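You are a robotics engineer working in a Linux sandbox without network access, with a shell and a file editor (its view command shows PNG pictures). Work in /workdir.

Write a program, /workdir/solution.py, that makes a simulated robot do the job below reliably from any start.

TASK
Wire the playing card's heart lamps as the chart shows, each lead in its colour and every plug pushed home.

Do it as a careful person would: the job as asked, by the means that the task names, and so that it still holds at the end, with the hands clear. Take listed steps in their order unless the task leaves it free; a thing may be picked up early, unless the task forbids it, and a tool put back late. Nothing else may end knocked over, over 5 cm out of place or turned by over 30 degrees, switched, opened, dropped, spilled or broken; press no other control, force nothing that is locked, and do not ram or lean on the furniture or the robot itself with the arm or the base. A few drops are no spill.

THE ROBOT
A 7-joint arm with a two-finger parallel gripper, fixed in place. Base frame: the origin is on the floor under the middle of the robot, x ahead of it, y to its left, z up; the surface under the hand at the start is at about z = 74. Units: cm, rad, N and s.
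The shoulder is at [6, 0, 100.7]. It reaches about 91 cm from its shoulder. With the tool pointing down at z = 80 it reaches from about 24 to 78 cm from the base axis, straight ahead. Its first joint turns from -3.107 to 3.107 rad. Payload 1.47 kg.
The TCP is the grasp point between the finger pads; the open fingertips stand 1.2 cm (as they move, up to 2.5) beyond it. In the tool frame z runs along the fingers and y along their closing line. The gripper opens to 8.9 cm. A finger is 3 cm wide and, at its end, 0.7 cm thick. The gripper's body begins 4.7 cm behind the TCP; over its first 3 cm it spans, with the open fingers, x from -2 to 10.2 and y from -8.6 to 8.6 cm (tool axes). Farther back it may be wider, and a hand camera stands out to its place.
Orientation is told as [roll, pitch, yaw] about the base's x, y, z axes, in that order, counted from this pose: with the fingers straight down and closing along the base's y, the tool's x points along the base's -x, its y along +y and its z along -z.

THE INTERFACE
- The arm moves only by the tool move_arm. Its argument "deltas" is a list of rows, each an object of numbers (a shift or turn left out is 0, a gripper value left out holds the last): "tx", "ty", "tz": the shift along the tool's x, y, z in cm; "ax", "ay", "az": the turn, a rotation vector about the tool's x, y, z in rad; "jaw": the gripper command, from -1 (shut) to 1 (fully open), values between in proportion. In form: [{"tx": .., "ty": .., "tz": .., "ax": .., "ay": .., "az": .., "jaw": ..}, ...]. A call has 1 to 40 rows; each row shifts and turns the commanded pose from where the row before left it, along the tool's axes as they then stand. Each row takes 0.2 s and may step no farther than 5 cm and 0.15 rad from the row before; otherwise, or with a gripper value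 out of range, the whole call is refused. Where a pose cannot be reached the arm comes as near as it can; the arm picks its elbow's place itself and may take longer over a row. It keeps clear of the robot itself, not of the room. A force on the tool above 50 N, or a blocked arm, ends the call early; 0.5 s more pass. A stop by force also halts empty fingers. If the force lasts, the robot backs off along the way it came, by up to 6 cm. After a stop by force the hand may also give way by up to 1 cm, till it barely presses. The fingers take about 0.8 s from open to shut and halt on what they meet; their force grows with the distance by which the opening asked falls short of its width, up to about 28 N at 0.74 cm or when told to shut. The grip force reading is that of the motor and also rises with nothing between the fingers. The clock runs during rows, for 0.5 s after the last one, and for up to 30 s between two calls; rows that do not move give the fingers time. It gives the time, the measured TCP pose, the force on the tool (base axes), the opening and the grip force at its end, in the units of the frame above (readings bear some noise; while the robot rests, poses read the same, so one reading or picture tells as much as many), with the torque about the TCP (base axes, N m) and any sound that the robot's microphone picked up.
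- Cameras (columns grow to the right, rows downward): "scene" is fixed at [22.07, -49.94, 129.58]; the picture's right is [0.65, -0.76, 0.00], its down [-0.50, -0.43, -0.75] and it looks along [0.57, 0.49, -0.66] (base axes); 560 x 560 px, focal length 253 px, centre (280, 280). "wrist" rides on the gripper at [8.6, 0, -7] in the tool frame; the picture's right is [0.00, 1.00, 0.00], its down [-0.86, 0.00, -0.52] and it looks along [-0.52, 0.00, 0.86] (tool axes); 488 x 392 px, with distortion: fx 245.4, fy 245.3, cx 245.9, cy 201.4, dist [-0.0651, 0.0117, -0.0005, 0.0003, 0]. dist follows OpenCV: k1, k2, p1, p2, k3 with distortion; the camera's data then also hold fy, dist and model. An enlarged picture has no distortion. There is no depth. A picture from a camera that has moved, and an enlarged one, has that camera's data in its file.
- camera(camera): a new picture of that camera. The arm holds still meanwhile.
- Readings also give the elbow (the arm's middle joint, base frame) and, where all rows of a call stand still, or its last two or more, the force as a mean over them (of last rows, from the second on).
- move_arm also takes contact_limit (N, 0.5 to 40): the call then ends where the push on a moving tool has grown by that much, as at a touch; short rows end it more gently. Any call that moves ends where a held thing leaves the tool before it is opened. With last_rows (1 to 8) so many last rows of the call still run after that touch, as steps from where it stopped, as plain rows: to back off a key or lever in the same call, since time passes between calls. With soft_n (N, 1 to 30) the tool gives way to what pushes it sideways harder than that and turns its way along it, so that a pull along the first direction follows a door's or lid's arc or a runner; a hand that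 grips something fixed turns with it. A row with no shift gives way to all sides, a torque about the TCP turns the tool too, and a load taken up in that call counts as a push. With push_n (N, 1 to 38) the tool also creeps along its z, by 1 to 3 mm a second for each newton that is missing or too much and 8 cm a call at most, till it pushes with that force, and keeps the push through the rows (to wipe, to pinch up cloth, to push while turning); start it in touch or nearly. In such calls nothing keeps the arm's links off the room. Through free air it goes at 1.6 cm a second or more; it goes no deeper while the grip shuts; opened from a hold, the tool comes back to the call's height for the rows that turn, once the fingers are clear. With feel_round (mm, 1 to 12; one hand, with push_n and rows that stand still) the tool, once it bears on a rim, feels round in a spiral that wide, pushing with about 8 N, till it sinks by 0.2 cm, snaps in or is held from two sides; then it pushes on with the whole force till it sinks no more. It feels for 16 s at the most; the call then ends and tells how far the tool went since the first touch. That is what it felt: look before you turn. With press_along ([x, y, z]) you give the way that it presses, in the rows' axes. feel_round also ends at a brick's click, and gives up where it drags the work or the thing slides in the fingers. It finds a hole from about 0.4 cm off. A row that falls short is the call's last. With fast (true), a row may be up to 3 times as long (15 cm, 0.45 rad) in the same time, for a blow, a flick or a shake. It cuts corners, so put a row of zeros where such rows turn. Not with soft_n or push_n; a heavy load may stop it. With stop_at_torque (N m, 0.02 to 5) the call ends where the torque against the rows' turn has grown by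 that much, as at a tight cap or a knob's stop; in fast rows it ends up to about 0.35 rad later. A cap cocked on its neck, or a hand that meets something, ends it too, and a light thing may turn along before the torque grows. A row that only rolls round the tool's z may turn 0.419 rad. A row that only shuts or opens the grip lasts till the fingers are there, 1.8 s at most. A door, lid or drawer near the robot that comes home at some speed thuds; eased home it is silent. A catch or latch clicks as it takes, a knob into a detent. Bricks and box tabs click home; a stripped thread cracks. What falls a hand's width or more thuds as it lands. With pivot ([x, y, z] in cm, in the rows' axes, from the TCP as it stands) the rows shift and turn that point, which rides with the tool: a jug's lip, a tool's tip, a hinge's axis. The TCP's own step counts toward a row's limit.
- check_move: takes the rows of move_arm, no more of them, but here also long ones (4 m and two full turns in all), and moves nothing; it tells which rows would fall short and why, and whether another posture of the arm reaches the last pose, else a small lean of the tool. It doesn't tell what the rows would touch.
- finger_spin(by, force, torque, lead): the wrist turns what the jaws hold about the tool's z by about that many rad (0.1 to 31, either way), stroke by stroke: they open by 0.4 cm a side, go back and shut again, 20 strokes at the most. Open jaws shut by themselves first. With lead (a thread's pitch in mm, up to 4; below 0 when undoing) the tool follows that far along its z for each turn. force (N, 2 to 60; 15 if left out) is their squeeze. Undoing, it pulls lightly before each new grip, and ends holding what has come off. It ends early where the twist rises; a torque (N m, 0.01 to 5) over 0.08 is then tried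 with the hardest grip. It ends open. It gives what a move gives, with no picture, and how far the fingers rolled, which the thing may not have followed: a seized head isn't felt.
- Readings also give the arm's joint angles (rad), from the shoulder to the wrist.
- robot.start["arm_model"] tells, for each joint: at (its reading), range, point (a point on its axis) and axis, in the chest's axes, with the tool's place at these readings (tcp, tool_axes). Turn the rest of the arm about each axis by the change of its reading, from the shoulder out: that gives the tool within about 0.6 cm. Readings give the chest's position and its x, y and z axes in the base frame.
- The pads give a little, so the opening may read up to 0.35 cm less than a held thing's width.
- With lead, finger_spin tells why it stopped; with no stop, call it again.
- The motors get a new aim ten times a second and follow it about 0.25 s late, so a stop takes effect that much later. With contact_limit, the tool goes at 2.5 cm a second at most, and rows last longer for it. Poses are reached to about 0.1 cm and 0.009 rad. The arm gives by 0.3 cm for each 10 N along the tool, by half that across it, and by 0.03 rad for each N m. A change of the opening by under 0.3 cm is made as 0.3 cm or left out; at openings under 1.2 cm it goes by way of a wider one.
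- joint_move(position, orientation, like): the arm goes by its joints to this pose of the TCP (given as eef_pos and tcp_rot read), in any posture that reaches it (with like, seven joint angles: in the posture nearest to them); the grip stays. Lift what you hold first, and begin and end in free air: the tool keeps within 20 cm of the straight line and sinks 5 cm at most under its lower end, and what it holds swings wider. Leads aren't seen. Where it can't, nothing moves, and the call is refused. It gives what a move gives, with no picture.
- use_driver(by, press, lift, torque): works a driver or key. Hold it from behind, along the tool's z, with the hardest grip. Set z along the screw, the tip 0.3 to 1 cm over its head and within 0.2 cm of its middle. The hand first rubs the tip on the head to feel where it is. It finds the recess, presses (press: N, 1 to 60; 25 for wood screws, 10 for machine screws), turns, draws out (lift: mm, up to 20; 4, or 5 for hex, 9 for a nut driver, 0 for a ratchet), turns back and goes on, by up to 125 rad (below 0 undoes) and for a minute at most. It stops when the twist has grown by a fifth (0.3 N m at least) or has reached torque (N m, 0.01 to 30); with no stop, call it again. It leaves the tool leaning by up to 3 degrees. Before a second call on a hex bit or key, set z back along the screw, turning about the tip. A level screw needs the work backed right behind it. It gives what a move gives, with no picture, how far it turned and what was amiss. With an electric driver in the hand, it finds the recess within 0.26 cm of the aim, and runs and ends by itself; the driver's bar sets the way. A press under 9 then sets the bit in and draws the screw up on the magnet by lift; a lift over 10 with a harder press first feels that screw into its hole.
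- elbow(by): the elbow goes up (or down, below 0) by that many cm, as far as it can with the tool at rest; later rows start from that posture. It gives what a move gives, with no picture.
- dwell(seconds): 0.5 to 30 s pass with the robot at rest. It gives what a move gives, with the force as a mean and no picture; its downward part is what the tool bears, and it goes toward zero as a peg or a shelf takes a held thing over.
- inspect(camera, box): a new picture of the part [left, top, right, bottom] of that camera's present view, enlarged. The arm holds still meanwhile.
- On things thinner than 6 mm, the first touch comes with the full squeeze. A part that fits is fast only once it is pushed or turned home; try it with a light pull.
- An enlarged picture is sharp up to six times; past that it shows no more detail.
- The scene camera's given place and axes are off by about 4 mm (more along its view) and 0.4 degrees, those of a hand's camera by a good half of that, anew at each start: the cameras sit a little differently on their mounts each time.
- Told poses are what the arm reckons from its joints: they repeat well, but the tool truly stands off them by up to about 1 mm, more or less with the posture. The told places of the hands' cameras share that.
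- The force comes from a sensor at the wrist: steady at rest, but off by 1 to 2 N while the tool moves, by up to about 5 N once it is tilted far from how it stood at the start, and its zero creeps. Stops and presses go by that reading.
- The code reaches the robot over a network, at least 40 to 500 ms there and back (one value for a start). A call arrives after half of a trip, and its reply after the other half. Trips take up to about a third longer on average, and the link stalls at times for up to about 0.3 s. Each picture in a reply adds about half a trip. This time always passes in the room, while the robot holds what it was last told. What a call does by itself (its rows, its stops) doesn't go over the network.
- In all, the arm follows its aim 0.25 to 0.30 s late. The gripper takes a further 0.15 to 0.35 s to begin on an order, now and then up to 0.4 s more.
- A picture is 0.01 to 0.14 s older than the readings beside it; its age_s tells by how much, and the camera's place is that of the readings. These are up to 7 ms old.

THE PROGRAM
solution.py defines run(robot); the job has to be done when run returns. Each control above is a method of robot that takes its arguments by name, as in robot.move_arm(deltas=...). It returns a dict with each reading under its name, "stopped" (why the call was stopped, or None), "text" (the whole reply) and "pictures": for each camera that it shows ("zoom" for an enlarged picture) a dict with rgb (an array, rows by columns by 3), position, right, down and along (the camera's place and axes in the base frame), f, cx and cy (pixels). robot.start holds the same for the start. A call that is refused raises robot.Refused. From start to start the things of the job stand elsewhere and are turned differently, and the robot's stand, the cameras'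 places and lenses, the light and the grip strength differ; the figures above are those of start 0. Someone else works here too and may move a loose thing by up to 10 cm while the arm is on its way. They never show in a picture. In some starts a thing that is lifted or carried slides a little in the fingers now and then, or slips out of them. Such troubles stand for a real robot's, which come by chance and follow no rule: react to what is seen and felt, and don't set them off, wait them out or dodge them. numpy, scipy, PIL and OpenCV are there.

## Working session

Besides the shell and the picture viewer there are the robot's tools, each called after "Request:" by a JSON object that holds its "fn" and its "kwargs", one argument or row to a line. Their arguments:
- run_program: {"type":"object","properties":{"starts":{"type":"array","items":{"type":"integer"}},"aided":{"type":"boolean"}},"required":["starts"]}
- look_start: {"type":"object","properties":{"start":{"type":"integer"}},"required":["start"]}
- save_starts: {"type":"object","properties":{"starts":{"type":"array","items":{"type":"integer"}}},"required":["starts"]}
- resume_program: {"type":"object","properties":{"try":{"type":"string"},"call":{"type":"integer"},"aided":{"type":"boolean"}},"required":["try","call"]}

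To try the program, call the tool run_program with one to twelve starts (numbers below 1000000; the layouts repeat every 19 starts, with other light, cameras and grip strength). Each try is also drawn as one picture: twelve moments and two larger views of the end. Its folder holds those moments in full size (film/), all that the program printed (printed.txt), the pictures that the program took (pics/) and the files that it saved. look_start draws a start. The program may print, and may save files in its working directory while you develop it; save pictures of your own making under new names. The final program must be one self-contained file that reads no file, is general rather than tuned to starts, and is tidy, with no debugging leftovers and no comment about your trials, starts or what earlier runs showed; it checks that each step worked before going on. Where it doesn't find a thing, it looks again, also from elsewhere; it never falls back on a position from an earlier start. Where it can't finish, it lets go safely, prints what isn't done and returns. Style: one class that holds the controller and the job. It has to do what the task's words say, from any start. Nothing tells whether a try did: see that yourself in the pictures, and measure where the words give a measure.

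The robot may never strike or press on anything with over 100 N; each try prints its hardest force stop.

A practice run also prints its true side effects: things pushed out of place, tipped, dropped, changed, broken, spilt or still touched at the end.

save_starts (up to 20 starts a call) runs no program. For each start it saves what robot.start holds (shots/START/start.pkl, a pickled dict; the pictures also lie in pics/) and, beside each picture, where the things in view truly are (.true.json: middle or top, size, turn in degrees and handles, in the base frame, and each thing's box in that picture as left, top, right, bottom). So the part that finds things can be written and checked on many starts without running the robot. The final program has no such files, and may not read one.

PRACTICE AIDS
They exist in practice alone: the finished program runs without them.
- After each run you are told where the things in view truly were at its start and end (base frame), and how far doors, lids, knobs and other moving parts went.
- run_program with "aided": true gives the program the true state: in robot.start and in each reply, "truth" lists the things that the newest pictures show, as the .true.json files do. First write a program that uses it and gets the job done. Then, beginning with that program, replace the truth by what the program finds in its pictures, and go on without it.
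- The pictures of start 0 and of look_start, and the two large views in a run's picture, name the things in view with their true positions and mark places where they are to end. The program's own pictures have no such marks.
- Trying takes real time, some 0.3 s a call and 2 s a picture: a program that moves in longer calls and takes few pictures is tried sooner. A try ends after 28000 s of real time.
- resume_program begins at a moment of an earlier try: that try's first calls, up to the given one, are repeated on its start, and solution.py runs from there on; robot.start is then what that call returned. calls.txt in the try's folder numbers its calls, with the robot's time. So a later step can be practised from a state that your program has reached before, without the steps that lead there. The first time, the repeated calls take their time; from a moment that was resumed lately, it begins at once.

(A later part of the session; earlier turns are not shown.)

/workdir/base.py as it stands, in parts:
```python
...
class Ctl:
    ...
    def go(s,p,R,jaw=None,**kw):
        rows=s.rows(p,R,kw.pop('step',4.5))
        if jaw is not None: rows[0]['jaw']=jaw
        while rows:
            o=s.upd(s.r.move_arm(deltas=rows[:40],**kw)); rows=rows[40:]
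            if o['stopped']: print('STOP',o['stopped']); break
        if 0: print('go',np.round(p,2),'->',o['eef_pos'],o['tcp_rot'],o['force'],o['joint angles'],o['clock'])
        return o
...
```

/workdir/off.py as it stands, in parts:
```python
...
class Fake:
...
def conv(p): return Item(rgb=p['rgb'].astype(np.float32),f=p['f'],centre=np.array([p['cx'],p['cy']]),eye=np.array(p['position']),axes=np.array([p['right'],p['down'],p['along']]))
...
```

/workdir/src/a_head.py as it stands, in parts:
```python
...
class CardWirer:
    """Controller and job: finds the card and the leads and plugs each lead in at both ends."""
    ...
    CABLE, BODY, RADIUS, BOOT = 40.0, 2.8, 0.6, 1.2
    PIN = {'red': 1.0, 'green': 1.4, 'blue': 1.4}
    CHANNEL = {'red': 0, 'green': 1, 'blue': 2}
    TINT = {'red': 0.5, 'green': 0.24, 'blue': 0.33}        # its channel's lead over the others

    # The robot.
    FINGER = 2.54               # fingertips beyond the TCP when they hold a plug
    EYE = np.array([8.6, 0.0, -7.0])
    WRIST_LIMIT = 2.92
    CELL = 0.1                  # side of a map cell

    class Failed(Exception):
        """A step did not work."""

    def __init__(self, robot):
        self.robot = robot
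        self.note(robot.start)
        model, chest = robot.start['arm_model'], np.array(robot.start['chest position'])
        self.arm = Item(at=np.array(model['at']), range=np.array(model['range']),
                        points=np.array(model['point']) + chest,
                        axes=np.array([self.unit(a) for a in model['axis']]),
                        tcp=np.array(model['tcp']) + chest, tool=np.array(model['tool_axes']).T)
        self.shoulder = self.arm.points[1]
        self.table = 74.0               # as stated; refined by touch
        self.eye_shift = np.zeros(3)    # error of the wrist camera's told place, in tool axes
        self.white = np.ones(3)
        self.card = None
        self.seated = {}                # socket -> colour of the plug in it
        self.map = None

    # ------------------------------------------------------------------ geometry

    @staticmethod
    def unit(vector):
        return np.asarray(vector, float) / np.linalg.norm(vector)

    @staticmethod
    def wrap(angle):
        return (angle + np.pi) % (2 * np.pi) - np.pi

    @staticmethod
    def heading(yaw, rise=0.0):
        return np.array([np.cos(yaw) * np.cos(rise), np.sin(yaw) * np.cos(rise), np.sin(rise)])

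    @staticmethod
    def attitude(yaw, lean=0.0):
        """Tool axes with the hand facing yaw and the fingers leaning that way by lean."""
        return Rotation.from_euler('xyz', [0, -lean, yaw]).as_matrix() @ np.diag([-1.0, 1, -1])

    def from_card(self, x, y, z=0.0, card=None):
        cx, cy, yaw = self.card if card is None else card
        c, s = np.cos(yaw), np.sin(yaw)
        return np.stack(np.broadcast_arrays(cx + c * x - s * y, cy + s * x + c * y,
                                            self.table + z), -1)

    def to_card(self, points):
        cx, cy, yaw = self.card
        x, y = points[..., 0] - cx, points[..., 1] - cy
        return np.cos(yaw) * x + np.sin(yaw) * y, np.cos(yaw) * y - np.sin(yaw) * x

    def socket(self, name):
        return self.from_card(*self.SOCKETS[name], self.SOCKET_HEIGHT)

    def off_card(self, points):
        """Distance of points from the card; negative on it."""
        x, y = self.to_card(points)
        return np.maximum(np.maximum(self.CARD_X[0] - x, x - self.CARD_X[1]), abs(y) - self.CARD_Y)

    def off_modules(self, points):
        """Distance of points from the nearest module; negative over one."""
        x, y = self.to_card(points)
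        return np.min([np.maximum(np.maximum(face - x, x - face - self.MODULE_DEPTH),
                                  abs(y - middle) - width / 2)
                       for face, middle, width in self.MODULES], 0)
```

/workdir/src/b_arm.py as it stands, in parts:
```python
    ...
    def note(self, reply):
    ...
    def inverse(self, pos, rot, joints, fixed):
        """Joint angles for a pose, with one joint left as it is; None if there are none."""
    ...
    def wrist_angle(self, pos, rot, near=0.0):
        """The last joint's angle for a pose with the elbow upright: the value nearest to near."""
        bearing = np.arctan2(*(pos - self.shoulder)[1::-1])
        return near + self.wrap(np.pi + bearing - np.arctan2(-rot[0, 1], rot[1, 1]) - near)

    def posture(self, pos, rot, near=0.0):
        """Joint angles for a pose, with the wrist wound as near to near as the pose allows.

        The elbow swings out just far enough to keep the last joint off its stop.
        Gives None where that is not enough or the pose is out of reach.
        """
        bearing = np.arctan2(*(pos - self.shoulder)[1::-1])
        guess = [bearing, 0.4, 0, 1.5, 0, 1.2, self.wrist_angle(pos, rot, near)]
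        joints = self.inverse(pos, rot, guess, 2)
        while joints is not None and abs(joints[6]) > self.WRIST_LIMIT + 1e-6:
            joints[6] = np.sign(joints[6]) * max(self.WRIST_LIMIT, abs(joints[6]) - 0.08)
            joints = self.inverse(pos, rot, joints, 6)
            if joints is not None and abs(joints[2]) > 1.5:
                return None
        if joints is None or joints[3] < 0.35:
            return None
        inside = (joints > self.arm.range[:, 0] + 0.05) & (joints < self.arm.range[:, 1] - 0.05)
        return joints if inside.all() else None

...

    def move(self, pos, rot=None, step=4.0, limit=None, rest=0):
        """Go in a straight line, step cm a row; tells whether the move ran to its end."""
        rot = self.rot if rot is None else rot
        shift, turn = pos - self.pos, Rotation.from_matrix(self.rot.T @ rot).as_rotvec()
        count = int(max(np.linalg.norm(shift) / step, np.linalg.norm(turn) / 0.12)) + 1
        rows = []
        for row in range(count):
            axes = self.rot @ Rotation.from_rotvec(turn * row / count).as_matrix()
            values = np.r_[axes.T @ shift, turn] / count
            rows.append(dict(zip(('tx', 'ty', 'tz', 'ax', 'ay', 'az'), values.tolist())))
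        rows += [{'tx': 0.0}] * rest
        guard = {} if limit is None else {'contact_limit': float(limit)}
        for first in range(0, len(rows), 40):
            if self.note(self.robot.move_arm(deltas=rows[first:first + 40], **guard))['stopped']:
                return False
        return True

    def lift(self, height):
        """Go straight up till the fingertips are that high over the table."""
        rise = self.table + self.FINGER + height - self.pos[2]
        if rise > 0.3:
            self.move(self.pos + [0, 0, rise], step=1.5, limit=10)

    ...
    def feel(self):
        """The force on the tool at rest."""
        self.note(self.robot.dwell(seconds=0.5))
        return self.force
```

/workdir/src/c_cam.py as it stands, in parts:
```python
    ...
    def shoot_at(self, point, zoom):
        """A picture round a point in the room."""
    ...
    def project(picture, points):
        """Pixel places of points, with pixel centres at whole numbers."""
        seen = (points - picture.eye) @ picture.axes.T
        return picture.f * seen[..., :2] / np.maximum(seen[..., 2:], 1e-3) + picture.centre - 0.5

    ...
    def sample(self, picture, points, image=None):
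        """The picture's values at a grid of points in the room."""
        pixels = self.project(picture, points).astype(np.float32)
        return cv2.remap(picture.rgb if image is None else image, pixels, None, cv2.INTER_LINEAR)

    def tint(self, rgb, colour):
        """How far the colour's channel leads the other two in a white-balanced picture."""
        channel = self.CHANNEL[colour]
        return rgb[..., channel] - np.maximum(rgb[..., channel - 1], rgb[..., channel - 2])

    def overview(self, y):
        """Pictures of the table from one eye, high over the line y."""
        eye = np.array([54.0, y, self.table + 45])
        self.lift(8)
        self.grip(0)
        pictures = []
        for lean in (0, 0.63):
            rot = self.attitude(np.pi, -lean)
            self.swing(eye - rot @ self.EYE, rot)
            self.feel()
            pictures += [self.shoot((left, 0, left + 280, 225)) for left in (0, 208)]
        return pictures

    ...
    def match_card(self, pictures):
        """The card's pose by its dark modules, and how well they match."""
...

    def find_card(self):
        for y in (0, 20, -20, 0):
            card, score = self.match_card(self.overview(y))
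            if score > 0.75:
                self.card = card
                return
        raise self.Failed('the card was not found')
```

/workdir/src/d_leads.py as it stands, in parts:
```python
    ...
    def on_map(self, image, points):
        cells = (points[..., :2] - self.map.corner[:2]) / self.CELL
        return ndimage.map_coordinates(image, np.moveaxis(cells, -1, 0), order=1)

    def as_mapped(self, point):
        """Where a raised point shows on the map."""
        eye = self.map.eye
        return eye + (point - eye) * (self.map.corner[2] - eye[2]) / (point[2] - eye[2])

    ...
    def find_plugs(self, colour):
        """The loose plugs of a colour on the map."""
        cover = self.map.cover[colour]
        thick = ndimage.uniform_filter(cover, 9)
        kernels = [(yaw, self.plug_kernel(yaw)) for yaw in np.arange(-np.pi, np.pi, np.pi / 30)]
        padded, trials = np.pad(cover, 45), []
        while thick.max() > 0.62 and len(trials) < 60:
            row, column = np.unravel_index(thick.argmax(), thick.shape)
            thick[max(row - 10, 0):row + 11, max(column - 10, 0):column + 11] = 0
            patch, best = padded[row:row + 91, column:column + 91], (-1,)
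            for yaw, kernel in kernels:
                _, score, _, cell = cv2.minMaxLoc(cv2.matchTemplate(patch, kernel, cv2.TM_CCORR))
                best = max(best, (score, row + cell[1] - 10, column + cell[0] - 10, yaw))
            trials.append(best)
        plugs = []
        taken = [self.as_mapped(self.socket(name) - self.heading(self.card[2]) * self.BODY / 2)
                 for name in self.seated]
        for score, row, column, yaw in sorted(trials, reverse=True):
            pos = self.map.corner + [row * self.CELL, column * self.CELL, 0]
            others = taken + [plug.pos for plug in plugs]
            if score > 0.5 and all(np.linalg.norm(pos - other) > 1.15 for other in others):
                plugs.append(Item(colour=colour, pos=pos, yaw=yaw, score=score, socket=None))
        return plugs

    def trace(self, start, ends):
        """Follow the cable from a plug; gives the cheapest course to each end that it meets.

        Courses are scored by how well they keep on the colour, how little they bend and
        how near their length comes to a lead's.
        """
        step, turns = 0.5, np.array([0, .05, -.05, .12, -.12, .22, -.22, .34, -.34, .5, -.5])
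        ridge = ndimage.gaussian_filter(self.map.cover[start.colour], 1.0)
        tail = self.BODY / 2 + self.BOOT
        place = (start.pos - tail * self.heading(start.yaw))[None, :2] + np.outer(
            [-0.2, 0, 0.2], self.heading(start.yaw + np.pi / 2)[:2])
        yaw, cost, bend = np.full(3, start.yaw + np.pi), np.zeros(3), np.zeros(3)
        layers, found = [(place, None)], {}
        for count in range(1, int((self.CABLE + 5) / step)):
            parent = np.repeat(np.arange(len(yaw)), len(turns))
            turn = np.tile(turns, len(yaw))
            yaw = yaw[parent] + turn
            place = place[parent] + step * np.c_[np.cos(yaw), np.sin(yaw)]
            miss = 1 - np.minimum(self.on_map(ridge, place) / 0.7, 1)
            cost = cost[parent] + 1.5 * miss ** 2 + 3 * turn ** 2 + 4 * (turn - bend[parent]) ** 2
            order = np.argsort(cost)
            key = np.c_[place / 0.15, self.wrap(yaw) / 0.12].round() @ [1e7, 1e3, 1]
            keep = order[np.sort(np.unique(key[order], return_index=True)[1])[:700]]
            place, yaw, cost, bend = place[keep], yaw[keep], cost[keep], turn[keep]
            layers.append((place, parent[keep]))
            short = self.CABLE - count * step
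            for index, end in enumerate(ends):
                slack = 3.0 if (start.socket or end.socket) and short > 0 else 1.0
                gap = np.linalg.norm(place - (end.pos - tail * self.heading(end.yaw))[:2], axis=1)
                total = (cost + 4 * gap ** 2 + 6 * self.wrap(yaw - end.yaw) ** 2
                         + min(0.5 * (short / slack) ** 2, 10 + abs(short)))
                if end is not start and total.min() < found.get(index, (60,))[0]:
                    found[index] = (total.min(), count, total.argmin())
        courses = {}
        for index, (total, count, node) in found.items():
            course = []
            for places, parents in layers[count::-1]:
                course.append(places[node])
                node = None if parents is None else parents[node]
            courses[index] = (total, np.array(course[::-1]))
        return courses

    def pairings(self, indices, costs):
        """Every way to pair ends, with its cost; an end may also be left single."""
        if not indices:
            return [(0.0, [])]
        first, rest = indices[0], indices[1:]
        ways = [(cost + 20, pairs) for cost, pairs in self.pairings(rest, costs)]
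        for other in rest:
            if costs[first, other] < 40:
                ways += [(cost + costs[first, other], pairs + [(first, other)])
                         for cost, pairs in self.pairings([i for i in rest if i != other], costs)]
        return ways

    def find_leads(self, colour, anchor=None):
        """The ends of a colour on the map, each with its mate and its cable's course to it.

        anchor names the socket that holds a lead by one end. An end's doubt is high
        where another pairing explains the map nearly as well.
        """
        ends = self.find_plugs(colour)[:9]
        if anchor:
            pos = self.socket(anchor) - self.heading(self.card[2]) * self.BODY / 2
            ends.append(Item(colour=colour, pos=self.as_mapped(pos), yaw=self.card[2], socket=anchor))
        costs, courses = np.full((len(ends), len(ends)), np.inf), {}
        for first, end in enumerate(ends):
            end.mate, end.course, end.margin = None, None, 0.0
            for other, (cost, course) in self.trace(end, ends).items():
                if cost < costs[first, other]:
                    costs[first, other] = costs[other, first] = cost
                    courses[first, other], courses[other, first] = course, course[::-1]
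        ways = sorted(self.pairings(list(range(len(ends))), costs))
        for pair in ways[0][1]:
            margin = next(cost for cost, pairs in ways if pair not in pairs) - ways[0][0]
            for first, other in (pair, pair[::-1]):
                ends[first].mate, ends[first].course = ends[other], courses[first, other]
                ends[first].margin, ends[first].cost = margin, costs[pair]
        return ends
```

View /workdir/tmp/m.png

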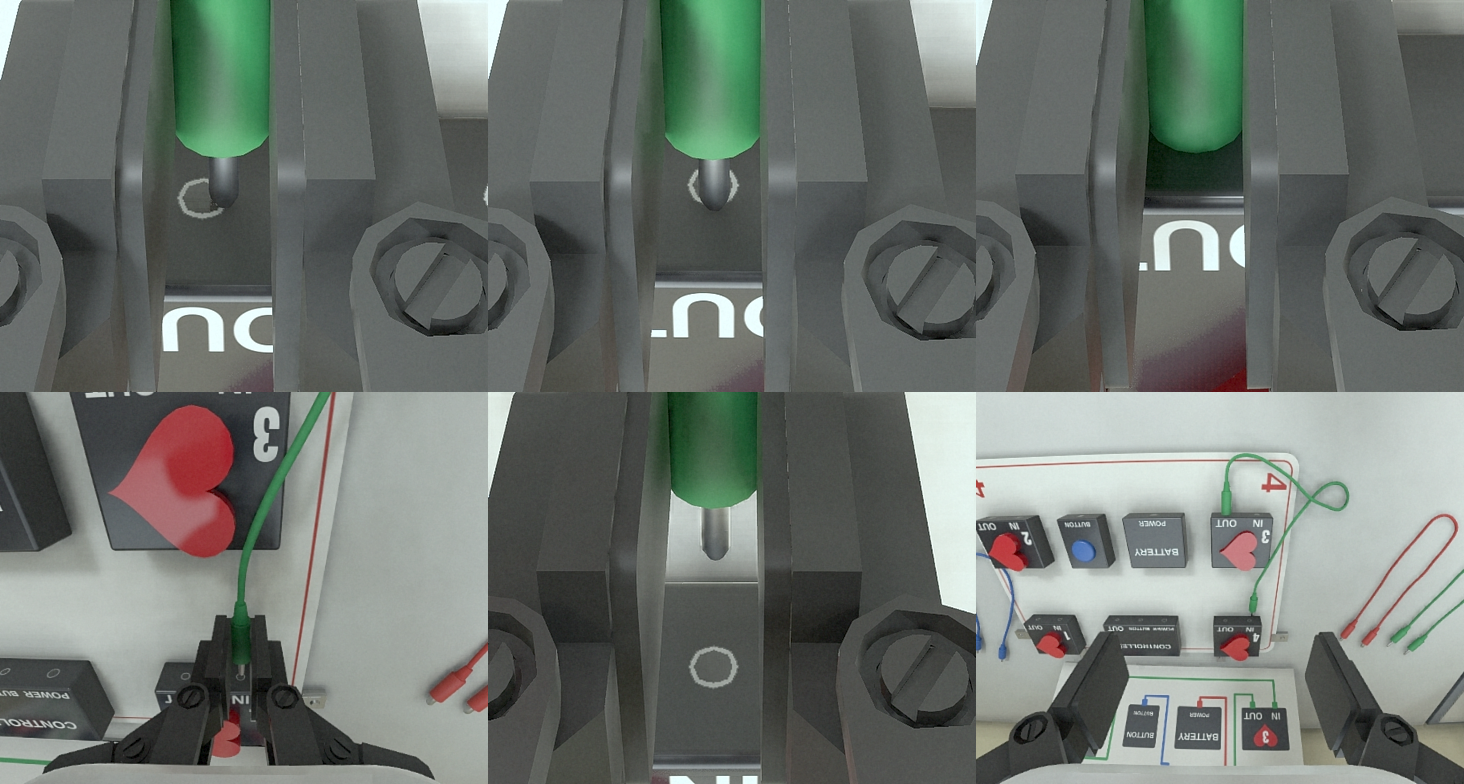

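```bash
cd /workdir/src && python3 - <<'EOF'
import re
s=open('b_arm.py').read()
old=s[s.index("    def posture("):s.index("    def move(")]
new='''    def posture(self, pos, rot, near=0.0, elbow=0.0):
        """Joint angles for a pose, with the wrist wound as near to near as the pose allows.

        The elbow swings out by elbow, or as much farther as keeps the last joint off its
        stop. Gives None where that is not enough or the pose is out of reach.
        """
        guess = [self.bearing(pos), 0.4, 0, 1.5, 0, 1.2, self.wrist_angle(pos, rot, near)]
        joints = self.inverse(pos, rot, guess, 2)
        for roll in np.linspace(0, elbow, int(abs(elbow) / 0.25) + 1)[1:]:
            if joints is not None:
                joints[2] = roll
                joints = self.inverse(pos, rot, joints, 2)
        while joints is not None and abs(joints[6]) > self.WRIST_LIMIT + 1e-6:
            joints[6] = np.sign(joints[6]) * max(self.WRIST_LIMIT, abs(joints[6]) - 0.08)
            joints = self.inverse(pos, rot, joints, 6)
            if joints is not None and abs(joints[2]) > self.ELBOW_LIMIT:
                return None
        if joints is None or joints[3] < 0.35:
            return None
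        inside = (joints > self.arm.range[:, 0] + 0.05) & (joints < self.arm.range[:, 1] - 0.05)
        return joints if inside.all() else None

    def swing(self, pos, rot, near=0.0, elbow=0.0):
        """Go through free air by the joints."""
        joints = self.posture(pos, rot, near, elbow)
        if joints is None:
            joints = self.posture(pos, rot, near)
        if joints is None:
            raise self.Failed('a pose is out of reach')
        angles = Rotation.from_matrix(rot @ self.attitude(0)).as_euler('xyz')
        try:
            reply = self.robot.joint_move(position=pos.tolist(), orientation=angles.tolist(),
                                          like=joints.tolist())
        except self.robot.Refused as refusal:
            raise self.Failed(f'a move was refused: {refusal}') from refusal
        if self.note(reply)['stopped'] or np.linalg.norm(self.pos - pos) > 1:
            raise self.Failed('a move fell short')

'''
s=s.replace(old,new)
s=s.replace('''        bearing = np.arctan2(*(pos - self.shoulder)[1::-1])
        return near + self.wrap(np.pi + bearing - np.arctan2(-rot[0, 1], rot[1, 1]) - near)''','''        return near + self.wrap(np.pi + self.bearing(pos) - self.yaw_of(rot) - near)''')
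s=s.replace('''    def lift(self''','''    def settle(self, pos, rot, within=0.05):
        """Go to a near pose and take out what is left of the error."""
        for _ in range(4):
            self.move(pos, rot, step=0.5, limit=8)
            if abs(self.pos - pos).max() < within:
                return
        if abs(self.pos - pos).max() > 0.3:
            raise self.Failed('something is in the way')

    def touch(self, way, distance, force=2.0):
        """Creep along way till the tool bears on something; tells whether it does."""
        goal, rot, free = self.pos + way * distance, self.rot, self.feel()
        for _ in range(5):
            arrived = self.move(goal, rot, step=0.1, limit=force)
            if (free - self.feel()) @ way > 0.7:
                return True
            if arrived:
                return False
        return True

    def lift(self''')
open('b_arm.py','w').write(s)

s=open('a_head.py').read()
s=s.replace("    WRIST_LIMIT = 2.92\n","    WRIST_LIMIT, ELBOW_LIMIT = 2.92, 1.3\n    REACH = 70.5                # from the shoulder, at table height with the fingers down\n    AHEAD = 0.55                # a held plug's middle lies this far ahead of the TCP\n    UP = np.array([0.0, 0.0, 1.0])\n")
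s=s.replace("        return np.asarray(vector, float) / np.linalg.norm(vector)","        return np.asarray(vector, float) / np.linalg.norm(vector, axis=-1, keepdims=True)")
s=s.replace("        return np.array([np.cos(yaw) * np.cos(rise), np.sin(yaw) * np.cos(rise), np.sin(rise)])","        return np.stack(np.broadcast_arrays(np.cos(yaw) * np.cos(rise),\n                                            np.sin(yaw) * np.cos(rise), np.sin(rise)), -1)")
s=s.replace('''    def from_card(''','''    @staticmethod
    def yaw_of(rot):
        return np.arctan2(-rot[0, 1], rot[1, 1])

    def bearing(self, points):
        return np.arctan2(points[..., 1] - self.shoulder[1], points[..., 0] - self.shoulder[0])

    def radius(self, points):
        return np.linalg.norm(points[..., :2] - self.shoulder[:2], axis=-1)

    def from_card(''')
s=s.replace("        self.map = None\n","        self.map = None\n        self.held = None                # the plug in the fingers\n        self.tried = []                 # places where a grip has failed\n")
open('a_head.py','w').write(s)

s=open('c_cam.py').read()
s=s.replace("self.lift(8)","self.lift(11)")
s=s.replace('''    def overview(''','''    def chroma(self, picture, colour):
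        """A close picture as 1 where it has the colour and 0 where not, whatever the light."""
        rgb = cv2.GaussianBlur(picture.rgb / self.white.astype(np.float32), (0, 0), 1.0)
        share = self.tint(rgb, colour) / (rgb.max(-1) + 0.08)
        return np.clip(share / (0.8 * self.TINT[colour]) - 0.2, 0, 1)

    def contrast(self, picture, image, points, outward):
        """How much greater the image is just inside of outline points than just outside."""
        pixels = self.project(picture, np.stack([points - outward, points + outward]))
        inside, outside = ndimage.map_coordinates(image, [pixels[..., 1], pixels[..., 0]],
                                                  order=1, mode='nearest')
        return inside - outside

    @staticmethod
    def soften(picture, image, width, point):
        """The image blurred by a width in cm, as seen at the distance of a point."""
        return cv2.GaussianBlur(image, (0, 0), width * picture.f / np.linalg.norm(point - picture.eye))

    @staticmethod
    def grid(*ranges):
        return np.stack(np.meshgrid(*ranges, indexing='ij'), -1).reshape(-1, len(ranges))

    @staticmethod
    def polish(score, start, steps):
        """The best values near start for a score that takes rows of values."""
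        simplex = np.vstack([start, start + np.diag(steps)])
        result = optimize.minimize(lambda values: -score(values[None])[0], start, method='Nelder-Mead',
                                   options=dict(initial_simplex=simplex, xatol=2e-3, fatol=1e-4))
        return result.x, -result.fun

    def overview(''')
s=s.replace('''    def find_card(self):
        for y in (0, 20, -20, 0):
            card, score = self.match_card(self.overview(y))
            if score > 0.75:
                self.card = card
                return
        raise self.Failed('the card was not found')
''','''    def find_card(self):
        for y in (0, 20, -20, 0):
            pictures = self.overview(y)
            card, score = self.match_card(pictures)
            if score > 0.7:
                self.card = card
                self.draw_map(pictures)
                return
        raise self.Failed('the card was not found')

    def fit_fingers(self, picture, opening):
        """The shift of the camera that lays the fingertips onto their outline, and the fit."""
        half = opening / 2
        marks = [((1.55, side * (half + y), 2.4), (0, 0, 1)) for side in (-1, 1)
                 for y in (0.3, 0.37, 0.45, 0.53, 0.6)]
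        marks += [((1.55, side * (half + 0.7), z), (0, side, 0)) for side in (-1, 1)
                  for z in (1.4, 1.6, 1.8, 2.0, 2.2)]
        points = self.pos + np.array([point for point, _ in marks]) @ self.rot.T
        outward = np.array([way for _, way in marks]) @ self.rot.T
        grey = picture.rgb.max(-1)
        dark = np.clip(1.6 - 2 * grey / np.percentile(grey, 70), 0, 1)

        def score(shifts, gap=0.05, image=self.soften(picture, dark, 0.04, points[0])):
            moved = points - (shifts @ self.rot.T)[:, None]
            return self.contrast(picture, image, moved, gap * outward).mean(-1)

        shifts = self.grid(*[np.arange(-0.8, 0.81, 0.08)] * 3)
        return self.polish(score, shifts[score(shifts, 0.08).argmax()], [0.05] * 3)

    def calibrate(self):
        """Over bare table: find the camera's true place by the fingers, then feel the table."""
        spots = self.grid(np.arange(36, 42), np.arange(-15, 16), [self.table])
        spots = spots[np.argsort(-np.minimum(self.on_map(self.room(), spots), 12)
                                 + 0.01 * abs(spots[:, 1] - self.card[1]))]
        rot = self.attitude(np.pi)
        for height in (11, 8, 14):
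            self.swing(spots[0] + self.UP * (self.FINGER + height), rot)
            self.grip(4.0)
            opening = np.mean([self.note(self.robot.dwell(seconds=0.5))['opening'] for _ in range(4)])
            shift, fit = self.fit_fingers(self.shoot((146, 190, 346, 350)), opening)
            if fit > 0.4:
                self.eye_shift = self.eye_shift + shift
                break
        self.grip(2.2)
        self.move(spots[0] + self.UP * (self.FINGER + 1.5), rot, step=0.5, limit=5)
        if not self.touch(-self.UP, 4):
            raise self.Failed('the table was not felt')
        self.table = self.pos[2] - self.FINGER
''')
open('c_cam.py','w').write(s)

s=open('d_leads.py').read()
s=s.replace('''            others = taken + [plug.pos for plug in plugs]
            if score > 0.5 and all(np.linalg.norm(pos - other) > 1.15 for other in others):
                plugs.append(Item(colour=colour, pos=pos, yaw=yaw, score=score, socket=None))
        return plugs
''','''            if score > 0.5 and not any(self.overlaps(pos, other) for other in taken + plugs):
                plugs.append(Item(colour=colour, pos=pos, yaw=yaw, score=score, socket=None))
        return plugs

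    def overlaps(self, pos, plug):
        along, across = (self.heading(plug.yaw + np.array([0, np.pi / 2])) @ (pos - plug.pos))
        return -3.2 < along < 2.4 and abs(across) < 0.95

    def seated_end(self, name):
        pos = self.socket(name) - self.heading(self.card[2]) * self.BODY / 2
        return Item(colour=self.seated[name], pos=self.as_mapped(pos), yaw=self.card[2],
                    score=1.0, socket=name)
''')
s=s.replace('''        taken = [self.as_mapped(self.socket(name) - self.heading(self.card[2]) * self.BODY / 2)
                 for name in self.seated]
''','''        taken = [self.seated_end(name) for name in self.seated]
''')
old=s[s.index("    def pairings("):]
new='''    def pairings(self, indices, costs):
        """Every way to pair ends, with its cost; the diagonal holds the cost of staying single."""
        if not indices:
            return [(0.0, [])]
        first, rest = indices[0], indices[1:]
        ways = [(cost + costs[first, first], pairs) for cost, pairs in self.pairings(rest, costs)]
        for other in rest:
            if costs[first, other] < costs[first, first] + costs[other, other]:
                ways += [(cost + costs[first, other], pairs + [(first, other)])
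                         for cost, pairs in self.pairings([i for i in rest if i != other], costs)]
        return ways

    def find_leads(self, colour, anchor=None):
        """The ends of a colour on the map, each with its mate and its cable's course.

        anchor names the socket that holds a lead by one end. An end's margin is low
        where another pairing explains the map nearly as well.
        """
        ends = self.find_plugs(colour)[:9] + ([self.seated_end(anchor)] if anchor else [])
        costs, courses = np.full((len(ends), len(ends)), np.inf), {}
        for first, end in enumerate(ends):
            costs[first, first] = np.interp(end.score, [0.5, 0.8], [0, 22])
            found, end.course = self.trace(end, ends)
            end.mate, end.margin = None, 0.0
            for other, (cost, course) in found.items():
                if cost < costs[first, other]:
                    costs[first, other] = costs[other, first] = cost
                    courses[first, other], courses[other, first] = course, course[::-1]
        ways = sorted(self.pairings(list(range(len(ends))), costs))
        for pair in ways[0][1]:
            margin = next(cost for cost, pairs in ways if pair not in pairs) - ways[0][0]
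            for first, other in (pair, pair[::-1]):
                ends[first].mate, ends[first].course = ends[other], courses[first, other]
                ends[first].margin, ends[first].cost = margin, costs[pair]
        return [end for end in ends if end.mate or end.score > 0.75]

    def room(self, own=None):
        """A map of the distance to the nearest lead, leaving out the lead of the end own."""
        taken = np.uint8(np.max(list(self.map.cover.values()), 0) > 0.45)
        if own:
            mine = np.zeros_like(taken)
            strokes = [(own.course, 1.0)] + [
                (end.pos[:2] + np.outer([-2.0, 1.2], self.heading(end.yaw)[:2]), 1.8)
                for end in (own, own.mate) if end]
            for line, width in strokes:
                cells = np.int32((line - self.map.corner[:2])[:, ::-1] / self.CELL + 0.5)
                cv2.polylines(mine, [cells], False, 1, int(width / self.CELL))
            others = [cover for colour, cover in self.map.cover.items() if colour != own.colour]
            taken[(mine > 0) & (np.max(others, 0) < 0.45)] = 0
        taken = cv2.morphologyEx(taken, cv2.MORPH_OPEN, np.ones((2, 2), np.uint8))
        return cv2.distanceTransform(1 - taken, cv2.DIST_L2, 5) * self.CELL

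'''
s=s.replace(old,new)
old=s[s.index("        courses = {}\n        for index, (total"):s.index("    def pairings(")]
new='''
        def course(count, node):
            nodes = []
            for places, parents in layers[count::-1]:
                nodes.append(places[node])
                node = None if parents is None else parents[node]
            return np.array(nodes[::-1])

        return ({index: (total, course(count, node)) for index, (total, count, node) in found.items()},
                course(sure, 0))

'''
s=s.replace(old,new)
s=s.replace("        layers, found = [(place, None)], {}\n","        layers, found, sure = [(place, None)], {}, 1\n")
s=s.replace("            short = self.CABLE - count * step\n","            sure = count if cost[0] < 8 and count * step < 25 else sure\n            short = self.CABLE - count * step\n")
s=s.replace('''gives the cheapest course to each end that it meets.

''','''gives the cheapest course to each end that it meets,
        and the first stretch of it that is plain to see.

''')
open('d_leads.py','w').write(s)
EOF
cat > e_pick.py <<'EOF'
    # ------------------------------------------------------------------ picking up

    def body_fit(self, picture, image, centre, axis, gap):
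        """How well plug bodies at rows of places fit the picture: by their sides and their front."""
        view = self.unit(centre - picture.eye)
        side = self.unit(np.cross(axis, view))
        up = np.cross(axis, side)
        up *= -np.sign((up * view).sum(-1, keepdims=True) * (axis * view).sum(-1, keepdims=True))
        ahead = self.unit(axis - view * (axis * view).sum(-1, keepdims=True))
        centre, axis, side, up, ahead = (v[:, None] for v in (centre, axis, side, up, ahead))
        along, sign = self.grid(np.linspace(-1.25, 1.25, 9), [-1, 1]).T[:, :, None]
        flanks = centre + along * axis + sign * side * self.RADIUS
        angle = np.linspace(-1, 1, 9)[:, None]
        rim = (centre + axis * self.BODY / 2
               + 0.97 * self.RADIUS * (np.sin(angle) * side + np.cos(angle) * up))
        outward = self.unit(np.cos(angle) * ahead + 0.5 * np.sin(angle) * side)
        return (self.contrast(picture, image, flanks, gap * sign * side).mean(-1),
                self.contrast(picture, image, rim, gap * outward).mean(-1))

    def plug_score(self, pictures, plug, gap):
        """A score for rows of (x, y, z, yaw, rise) by the plug's outline in the pictures."""
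        images = [self.soften(picture, self.chroma(picture, plug.colour), 0.6 * gap, plug.pos)
                  for picture in pictures]

        def score(poses):
            axis = self.heading(poses[:, 3], poses[:, 4])
            fits = [self.body_fit(picture, image, poses[:, :3], axis, gap)
                    for picture, image in zip(pictures, images)]
            return np.mean([0.6 * sides + 0.4 * front for sides, front in fits], 0)
        return score

    def fit_plug(self, pictures, plug):
        """The plug's pose in the room from two close pictures, and how well it fits."""
        eye, slack = self.map.eye, np.arange(-1.2, 1.21, 0.2)
        trials = self.grid(slack, slack, [0.6, 1.2, 2, 3, 4.2], [-0.15, 0, 0.15], [0])
        centres = eye + np.outer((self.table + trials[:, 2] - eye[2]) / (plug.pos[2] - eye[2]),
                                 plug.pos - eye)
        poses = np.c_[centres[:, :2] + trials[:, :2], centres[:, 2], plug.yaw + trials[:, 3],
                      trials[:, 4]]
        coarse, fine = (self.plug_score(pictures, plug, gap) for gap in (0.25, 0.09))
        pose = poses[(coarse(poses) - 0.03 * np.hypot(trials[:, 0], trials[:, 1])).argmax()]
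        pose, _ = self.polish(coarse, pose, [0.1, 0.1, 0.3, 0.05, 0.15])
        return self.polish(fine, pose, [0.05, 0.05, 0.1, 0.02, 0.05])

    def grasp_pose(self, centre, yaw, rise=0.0):
        """The tool's pose for a plug there, with the fingertips level with its underside."""
        rot = self.attitude(yaw, rise)
        return centre - rot @ [-self.AHEAD, 0, self.FINGER - self.RADIUS], rot

    def locate(self, plug, near, elbow):
        """Look at a plug from two places above it; the hand ends over it."""
        pos, rot = self.grasp_pose(plug.pos, plug.yaw)
        aside = -np.sign(rot[:, 1] @ (pos - self.shoulder)) * rot[:, 1]
        self.grip(2.2)
        self.swing(pos + 11 * self.UP + 8 * aside, rot, near, elbow)
        self.feel()
        pictures = [self.shoot_at(plug.pos, 3.2)]
        self.swing(pos + 8 * self.UP, rot, near, elbow)
        self.feel()
        pictures.append(self.shoot_at(plug.pos, 3.2))
        pose, fit = self.fit_plug(pictures, plug)
        if fit < 0.55:
            raise self.Failed('the plug is not where it was')
        plug.pos, plug.yaw, plug.rise = pose[:3], pose[3], pose[4]

    def check_below(self, plug):
        """Look once more at the plug, from just over it, and follow a small shift."""
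        score = self.plug_score([self.shoot_at(plug.pos, 3.5)], plug, 0.09)
        slack = np.arange(-0.5, 0.51, 0.05)

        def flat(shifts):
            return score(np.r_[plug.pos, plug.yaw, plug.rise] + np.pad(shifts, ((0, 0), (0, 3))))

        shifts = self.grid(slack, slack)
        shift, fit = self.polish(flat, shifts[flat(shifts).argmax()], [0.03, 0.03])
        if fit < 0.45:
            raise self.Failed('the plug is not where it was')
        plug.pos = plug.pos + np.r_[shift, 0]

    def pick(self, plug, near, elbow=0.0):
        """Take a plug by its body, from above, with its pin ahead of the fingers."""
        self.locate(plug, near, elbow)
        self.tried.append(plug.pos)
        lean = np.clip(plug.rise, -0.3, 0.3) if abs(plug.rise) > 0.06 else 0.0
        pos, rot = self.grasp_pose(plug.pos, plug.yaw, lean)
        if not self.move(pos + 1.9 * self.UP, rot, step=0.5, limit=5):
            raise self.Failed('something is in the way')
        self.check_below(plug)
        pos, rot = self.grasp_pose(plug.pos, plug.yaw, lean)
        self.settle(pos + 1.5 * self.UP, rot, 0.1)
        self.move(pos + 0.6 * self.UP, rot, step=0.25, limit=4)
        self.touch(-self.UP, self.pos[2] - pos[2] + 0.4)
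        if self.pos[2] - pos[2] > 0.3 + 1.5 * abs(lean):
            raise self.Failed('the fingers landed on something')
        self.grip(0)
        if not 0.95 < self.opening < 1.35:
            raise self.Failed('the fingers did not close on a plug')
        centre = self.rot.T @ (plug.pos - self.pos) * [1, 0, 1]
        self.held = Item(colour=plug.colour, centre=centre, rise=plug.rise - lean, tip=None,
                         end=plug)
        self.held.centre = self.find_rim(self.shoot_held())
        self.lift(6.5)
        self.check_hold()
        self.tried.pop()

    def shoot_held(self):
        return self.shoot_at(self.pos + self.rot @ (self.held.centre - [2.6, 0, 0]), 4.5)

    def find_rim(self, picture):
        """The held plug's middle in the tool's axes, by its front rim, if it kept its depth."""
        held = self.held
        image = self.soften(picture, self.chroma(picture, held.colour), 0.035, self.pos)
        axis = self.rot @ [-np.cos(held.rise), 0, -np.sin(held.rise)]

        def score(shifts):
            centres = self.pos + (held.centre + np.pad(shifts, ((0, 0), (0, 1)))) @ self.rot.T
            sides, front = self.body_fit(picture, image, centres, np.tile(axis, (len(shifts), 1)), 0.06)
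            return 0.3 * sides + front

        shifts = self.grid(np.arange(-1, 1.01, 0.04), np.arange(-0.3, 0.31, 0.04))
        shift, fit = self.polish(score, shifts[score(shifts).argmax()], [0.02, 0.02])
        if fit < 0.45:
            raise self.Failed('the plug is not seen in the fingers')
        return held.centre + np.r_[shift, 0]

    def check_hold(self, picture=None):
        """Make sure that the plug is still in the fingers as it was taken."""
        if self.opening < 0.9:
            self.held = None
            raise self.Failed('the plug slipped out')
        centre = self.find_rim(picture or self.shoot_held())
        if abs(centre - self.held.centre).max() > 0.25 or -centre[0] < 0.25:
            raise self.Failed('the plug slid in the fingers')
        return centre

    # ------------------------------------------------------------------ carrying

    def wound(self, pos, rot, start=None):
        """The last joint's angle, elbow upright, after a carry to a pose by the short turn."""
        at, axes, near = start or (self.pos, self.rot, self.joints[6])
        return (self.wrist_angle(at, axes, near) + self.bearing(pos) - self.bearing(at)
                - self.wrap(self.yaw_of(rot) - self.yaw_of(axes)))

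    def carry(self, pos, rot, via=()):
        """Carry the plug through the air, stopping if its cable pulls."""
        near = self.wound(pos, rot)
        for point in (*via, pos):
            for _ in range(3):
                free = self.feel()
                if self.move(point, rot, step=2.0, limit=6):
                    break
                if self.opening < 0.9 or np.linalg.norm(self.feel() - free) > 3:
                    raise self.Failed('the carry was stopped')
        if abs(self.joints[6]) > self.WRIST_LIMIT + 0.04 or np.linalg.norm(self.pos - pos) > 0.5:
            self.swing(pos, rot, near)

    def in_bounds(self, points):
        """How far points lie inside the part of the table that leads may be laid on."""
        x, y = self.to_card(points)
        return np.min([points[..., 0] - 25, self.radius(points) - 26, 54 - abs(y)], 0)

    def in_lanes(self, points):
        """How far points lie inside the strip before the sockets that has to stay free."""
        x, y = self.to_card(points)
        return np.minimum(x + 13, self.CARD_Y + 1 - abs(y))

    def set_down(self, towards, anchor):
        """Lay the held plug on bare table, where the wrist can take it wound either way."""
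        spots = self.grid(np.arange(28, 70), np.arange(-55, 56), [self.table + self.RADIUS])
        room = np.minimum(self.on_map(self.room(self.held.end), spots), self.off_card(spots) - 1.5)
        cost = (0.1 * np.linalg.norm(spots - towards, axis=1) - 2 * np.minimum(room, 4.5)
                + np.maximum(self.in_lanes(spots), 0) + np.maximum(self.radius(spots) - 60, 0)
                + np.maximum(3 - self.in_bounds(spots), 0) * 3)
        if anchor:
            cost += np.maximum(np.linalg.norm(spots - self.socket(anchor), axis=1) - 30, 0) * 2
        for spot in spots[np.argsort(cost)[:40]]:
            for yaw in (self.bearing(spot), self.yaw_of(self.rot)):
                pos, rot = self.grasp_pose(spot, yaw)
                if self.posture(pos, rot, self.wound(pos, rot)) is not None:
                    self.lift(6.5)
                    self.carry(pos + 6.5 * self.UP, rot)
                    return self.let_go()
        return self.let_go()

    def let_go(self):
        """Lower what the fingers hold till it rests, open them and rise."""
        drop = self.pos[2] - self.FINGER - self.table
        if drop < 1 or self.move(self.pos - (drop - 1) * self.UP, step=0.3, limit=4):
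            self.touch(-self.UP, 1.4)
        self.grip(2.2)
        self.held = None
        self.lift(11)

    # ------------------------------------------------------------------ dragging

    def finger_room(self, room, centre, yaw, width):
        """The free room round fingers set down there, open by width; negative if there is none."""
        along, across = self.heading(yaw), self.heading(yaw + np.pi / 2)
        spine = centre + np.outer(np.linspace(-1.5, 1.5, 7), along)
        half = width / 2 + 0.7
        outline = np.vstack([spine + half * across, spine - half * across])
        edge = self.off_card(outline)
        x, y = self.to_card(outline)
        bracket = np.maximum(abs(x - 18.7) - 1.2, abs(y) - self.CARD_Y - 2.8)
        flat = max(min(edge.min(), bracket.min()), -edge.max())
        return min(self.on_map(room, spine).min() - half, flat - 0.1,
                   self.off_modules(outline).min() - 0.7)

    def plug_room(self, plug, room):
        """Like finger_room, for the grip on a plug; its own lead counts where it comes back."""
        centre = plug.pos - self.AHEAD * self.heading(plug.yaw)
        own = np.linalg.norm(plug.course[10:] - centre[:2], axis=1).min(initial=9) - 2.3
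        mate = np.linalg.norm(plug.mate.pos - centre) - 2.5 if plug.mate else 9
        return min(self.finger_room(room, centre, plug.yaw, 2.0), own, mate, self.REACH - self.radius(centre))

    def failures_near(self, point):
        return sum(np.linalg.norm(point[:2] - place[:2]) < 1.5 for place in self.tried)

    def cable_pose(self, point, yaw, lean):
        """The tool's pose for a cable there, with the lowest part of the fingertips on the table."""
        rot = self.attitude(yaw, -lean)
        corner = -1.5 if lean else 0.0
        return np.r_[point[:2], self.table] - rot @ [corner, 0, self.FINGER], rot

    def cable_grips(self, plug, room):
        """Places on a plug's cable that the fingers can take, each with its cost."""
        course, grips = plug.course, []
        for index in range(5, len(course) - 5, 2):
            point = np.r_[course[index], self.table]
            chord = course[index + 3] - course[index - 3]
            chord *= -np.sign(chord @ (point - self.shoulder)[:2])
            yaw = np.arctan2(chord[1], chord[0])
            far = abs(np.arange(len(course)) - index) > 10
            own = np.linalg.norm(course[far] - point[:2], axis=1).min(initial=9) - 2.0
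            free = min(self.finger_room(room, point, yaw, 1.8), own)
            for lean in (0, 0.15, 0.3, 0.45, 0.6, 0.75):
                pos, rot = self.cable_pose(point, yaw, lean)
                if self.radius(point) < self.REACH + 24 * lean and self.posture(pos, rot) is not None:
                    cost = (12 * max(0.4 - free, 0) + 8 * lean + 6 * self.failures_near(point)
                            + 3 * (self.off_card(point) < 0))
                    grips.append(Item(point=point, yaw=yaw, lean=lean, length=index / 2, cost=cost))
                    break
        return grips

    @staticmethod
    def towed(place, grip, shifts):
        """Where a thing at place ends when it is towed on a rod from grip by rows of shifts."""
        rod = place[:2] - grip[:2]
        length, way = np.linalg.norm(rod), np.arctan2(-shifts[:, 1], -shifts[:, 0])
        angle = np.arctan2(rod[1], rod[0]) - way
        angle = way + 2 * np.arctan(np.tan(angle / 2) * np.exp(-np.linalg.norm(shifts, axis=1) / length))
        return grip + shifts + length * np.c_[np.cos(angle), np.sin(angle), 0 * angle]

    def plan_drag(self, plug, socket):
        """Where to take a plug's cable and how to shift it so that the plug comes to lie free."""
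        room, mate, plans = self.room(plug), plug.mate, []
        ways = self.grid(np.arange(-np.pi, np.pi, 0.15), np.arange(6, 40, 2))
        shifts = self.heading(ways[:, 0]) * ways[:, 1:]
        for grip in self.cable_grips(plug, room):
            goal, rest = grip.point + shifts, self.CABLE - grip.length
            cost = (grip.cost + 0.06 * ways[:, 1] + 3 * np.maximum(-self.in_bounds(goal), 0)
                    + np.maximum(self.in_lanes(goal), 0) + np.maximum(self.radius(goal) - 62, 0))
            for share in (0.25, 0.5, 0.75, 1):
                cost += np.maximum(1 - self.off_card(grip.point + share * shifts), 0) / 2
            ends = [plug]
            if mate and mate.socket:
                taut = np.linalg.norm(goal - self.socket(mate.socket), axis=1) - rest
                cost += 3 * np.maximum(taut, 0) + 0.15 * grip.length
            elif mate:
                ends.append(mate)
                cost += 0.2 * abs(grip.length - rest) / 2
            for end in ends:
                place = self.towed(end.pos, grip.point, shifts)
                pull = -(shifts @ self.unit((end.pos - grip.point) * [1, 1, 0])) / ways[:, 1]
                legs = [self.on_map(room, goal + share * (place - goal)) for share in (0, .25, .5, .75)]
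                free = np.minimum(self.on_map(room, place), self.off_card(place) - 1)
                cost += (2.5 * np.maximum(4 - free, 0) + np.maximum(self.radius(place) - 64, 0) * 1.5
                         + np.maximum(self.in_lanes(place), 0) + 5 * (1 - pull)
                         + 3 * np.maximum(1 - self.in_bounds(place), 0)
                         + 0.4 * np.maximum(2 - np.array(legs), 0).sum(0)
                         + 0.04 * np.linalg.norm(place - self.socket(socket), axis=1)) / len(ends)
            plans.append((cost.min(), grip, shifts[cost.argmin()]))
        if not plans:
            raise self.Failed('the lead is out of reach')
        return min(plans, key=lambda plan: plan[0])[1:]

    def find_cable(self, picture, grip, colour):
        """The cable's place and heading near a planned grip, from a close picture."""
        image = self.soften(picture, self.chroma(picture, colour), 0.08, grip.point)
        trials = self.grid(np.arange(-1.2, 1.21, 0.05), np.arange(-0.3, 0.31, 0.05))
        centres = (grip.point + 0.2 * self.UP + trials[:, :1] * self.heading(grip.yaw + np.pi / 2))
        yaws = grip.yaw + trials[:, 1]
        spine = centres[:, None] + np.linspace(-1, 1, 9)[:, None] * self.heading(yaws)[:, None]
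        across = 0.3 * self.heading(yaws + np.pi / 2)[:, None]
        fit = sum(self.contrast(picture, image, spine + way, way).mean(-1) for way in (across, -across)) / 2
        best = (fit - 0.1 * abs(trials[:, 0])).argmax()
        if fit[best] < 0.5:
            raise self.Failed('the cable is not where it was')
        grip.point, grip.yaw = centres[best], yaws[best]

    def drag(self, plug, socket):
        """Tow a lead by its cable till its plug lies free and within reach."""
        grip, shift = self.plan_drag(plug, socket)
        pos, rot = self.cable_pose(grip.point, grip.yaw, grip.lean)
        self.grip(1.9)
        self.swing(pos + 10 * self.UP, rot)
        self.find_cable(self.shoot_at(grip.point, 3), grip, plug.colour)
        self.tried.append(grip.point)
        pos, rot = self.cable_pose(grip.point, grip.yaw, grip.lean)
        if not self.move(pos + 2 * self.UP, rot, step=0.5, limit=5):
            raise self.Failed('something is in the way')
        self.find_cable(self.shoot_at(grip.point, 3), grip, plug.colour)
        pos, rot = self.cable_pose(grip.point, grip.yaw, grip.lean)
        self.move(pos + 0.8 * self.UP, rot, step=0.25, limit=4)
        self.touch(-self.UP, 1.3, force=3.5)
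        self.grip(0)
        if not 0.1 < self.opening < 0.6:
            raise self.Failed('the fingers did not close on a cable')
        path = grip.point + np.outer(np.linspace(0, 1, 12), shift)
        self.move(self.pos + self.UP * (5.5 if self.off_modules(path).min() < 2.5 else 1.6),
                  step=0.5, limit=6)
        self.move(self.pos + shift, step=2.0, limit=6)
        if self.opening > 0.1:
            self.tried.pop()
        self.let_go()

EOF
cat > f_insert.py <<'EOF'
    # ------------------------------------------------------------------ plugging in

    def find_pin(self, picture):
        """Measure how the held plug rises and where the round end of its pin is."""
        held = self.held
        held.centre = self.check_hold(picture)
        grey = self.soften(picture, np.log(picture.rgb.mean(-1) + 10), 0.012, self.pos)
        radius = 0.275 if held.colour == 'red' else 0.175
        top = held.centre + [-self.BODY / 2, 0, -self.RADIUS]
        angle = np.linspace(-np.pi / 2, np.pi / 2, 13)[:, None]

        def ends(values):
            axis = np.c_[-np.cos(values[:, 0]), values[:, 1], -np.sin(values[:, 0])]
            down = np.c_[-np.sin(values[:, 0]), 0 * values[:, 1], np.cos(values[:, 0])]
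            return top + self.RADIUS * down + (self.PIN[held.colour] - radius) * axis

        def score(values):
            balls = self.pos + ends(values) @ self.rot.T
            side = self.rot[:, 1]
            ahead = self.unit(np.cross(side, balls - picture.eye))
            ahead *= -np.sign(ahead @ self.rot[:, 0])[:, None]
            outward = np.cos(angle) * ahead[:, None] + np.sin(angle) * side
            steps = self.contrast(picture, grey, balls[:, None] + radius * outward, 0.03 * outward)
            return np.clip(-steps, -0.1, 0.6).mean(-1)

        trials = self.grid(np.arange(-0.3, 0.31, 0.01), np.arange(-0.1, 0.11, 0.01))
        values, fit = self.polish(score, trials[score(trials).argmax()], [0.01, 0.01])
        if fit < 0.12:
            values = np.array([held.rise, 0])
        held.rise = values[0]
        held.tip = ends(values[None])[0] + radius * np.array([-np.cos(held.rise), 0, -np.sin(held.rise)])
        return fit

    def find_ring(self, picture, guess, colour):
        """The middle of a socket's ring on the upright plane through guess; None if not seen."""
        cell, left = 0.02, self.heading(self.card[2] + np.pi / 2)
        up, across = np.mgrid[-60:61, -55:56] * cell
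        points = guess + up[..., None] * self.UP + across[..., None] * left
        grey = self.sample(picture, points).min(-1)
        grey = np.minimum(grey, 2.5 * np.median(grey[30:90, 35:76]) + 10)
        span = np.hypot(*np.mgrid[-23:24, -23:24]) * cell
        model = np.exp(-((span - self.RING[colour]) / 0.045) ** 2).astype(np.float32)
        mask = np.float32(abs(span - self.RING[colour]) < 0.13)
        match = np.nan_to_num(cv2.matchTemplate(grey, model, cv2.TM_CCOEFF_NORMED, mask=mask), posinf=0)
        _, fit, _, (column, row) = cv2.minMaxLoc(match)
        return points[row + 23, column + 23] if fit > 0.4 else None

    def tip(self):
        return self.pos + self.rot @ self.held.tip

    def aim(self, tip, within=0.05):
        """Bring the pin's tip to a place, with the plug level and along the sockets."""
        rot = self.attitude(self.card[2], -self.held.rise)
        self.settle(tip - rot @ self.held.tip, rot, within)

    def sight_ring(self, guess, gap):
        """Find the ring from gap cm before it, shifting a little where it is not seen."""
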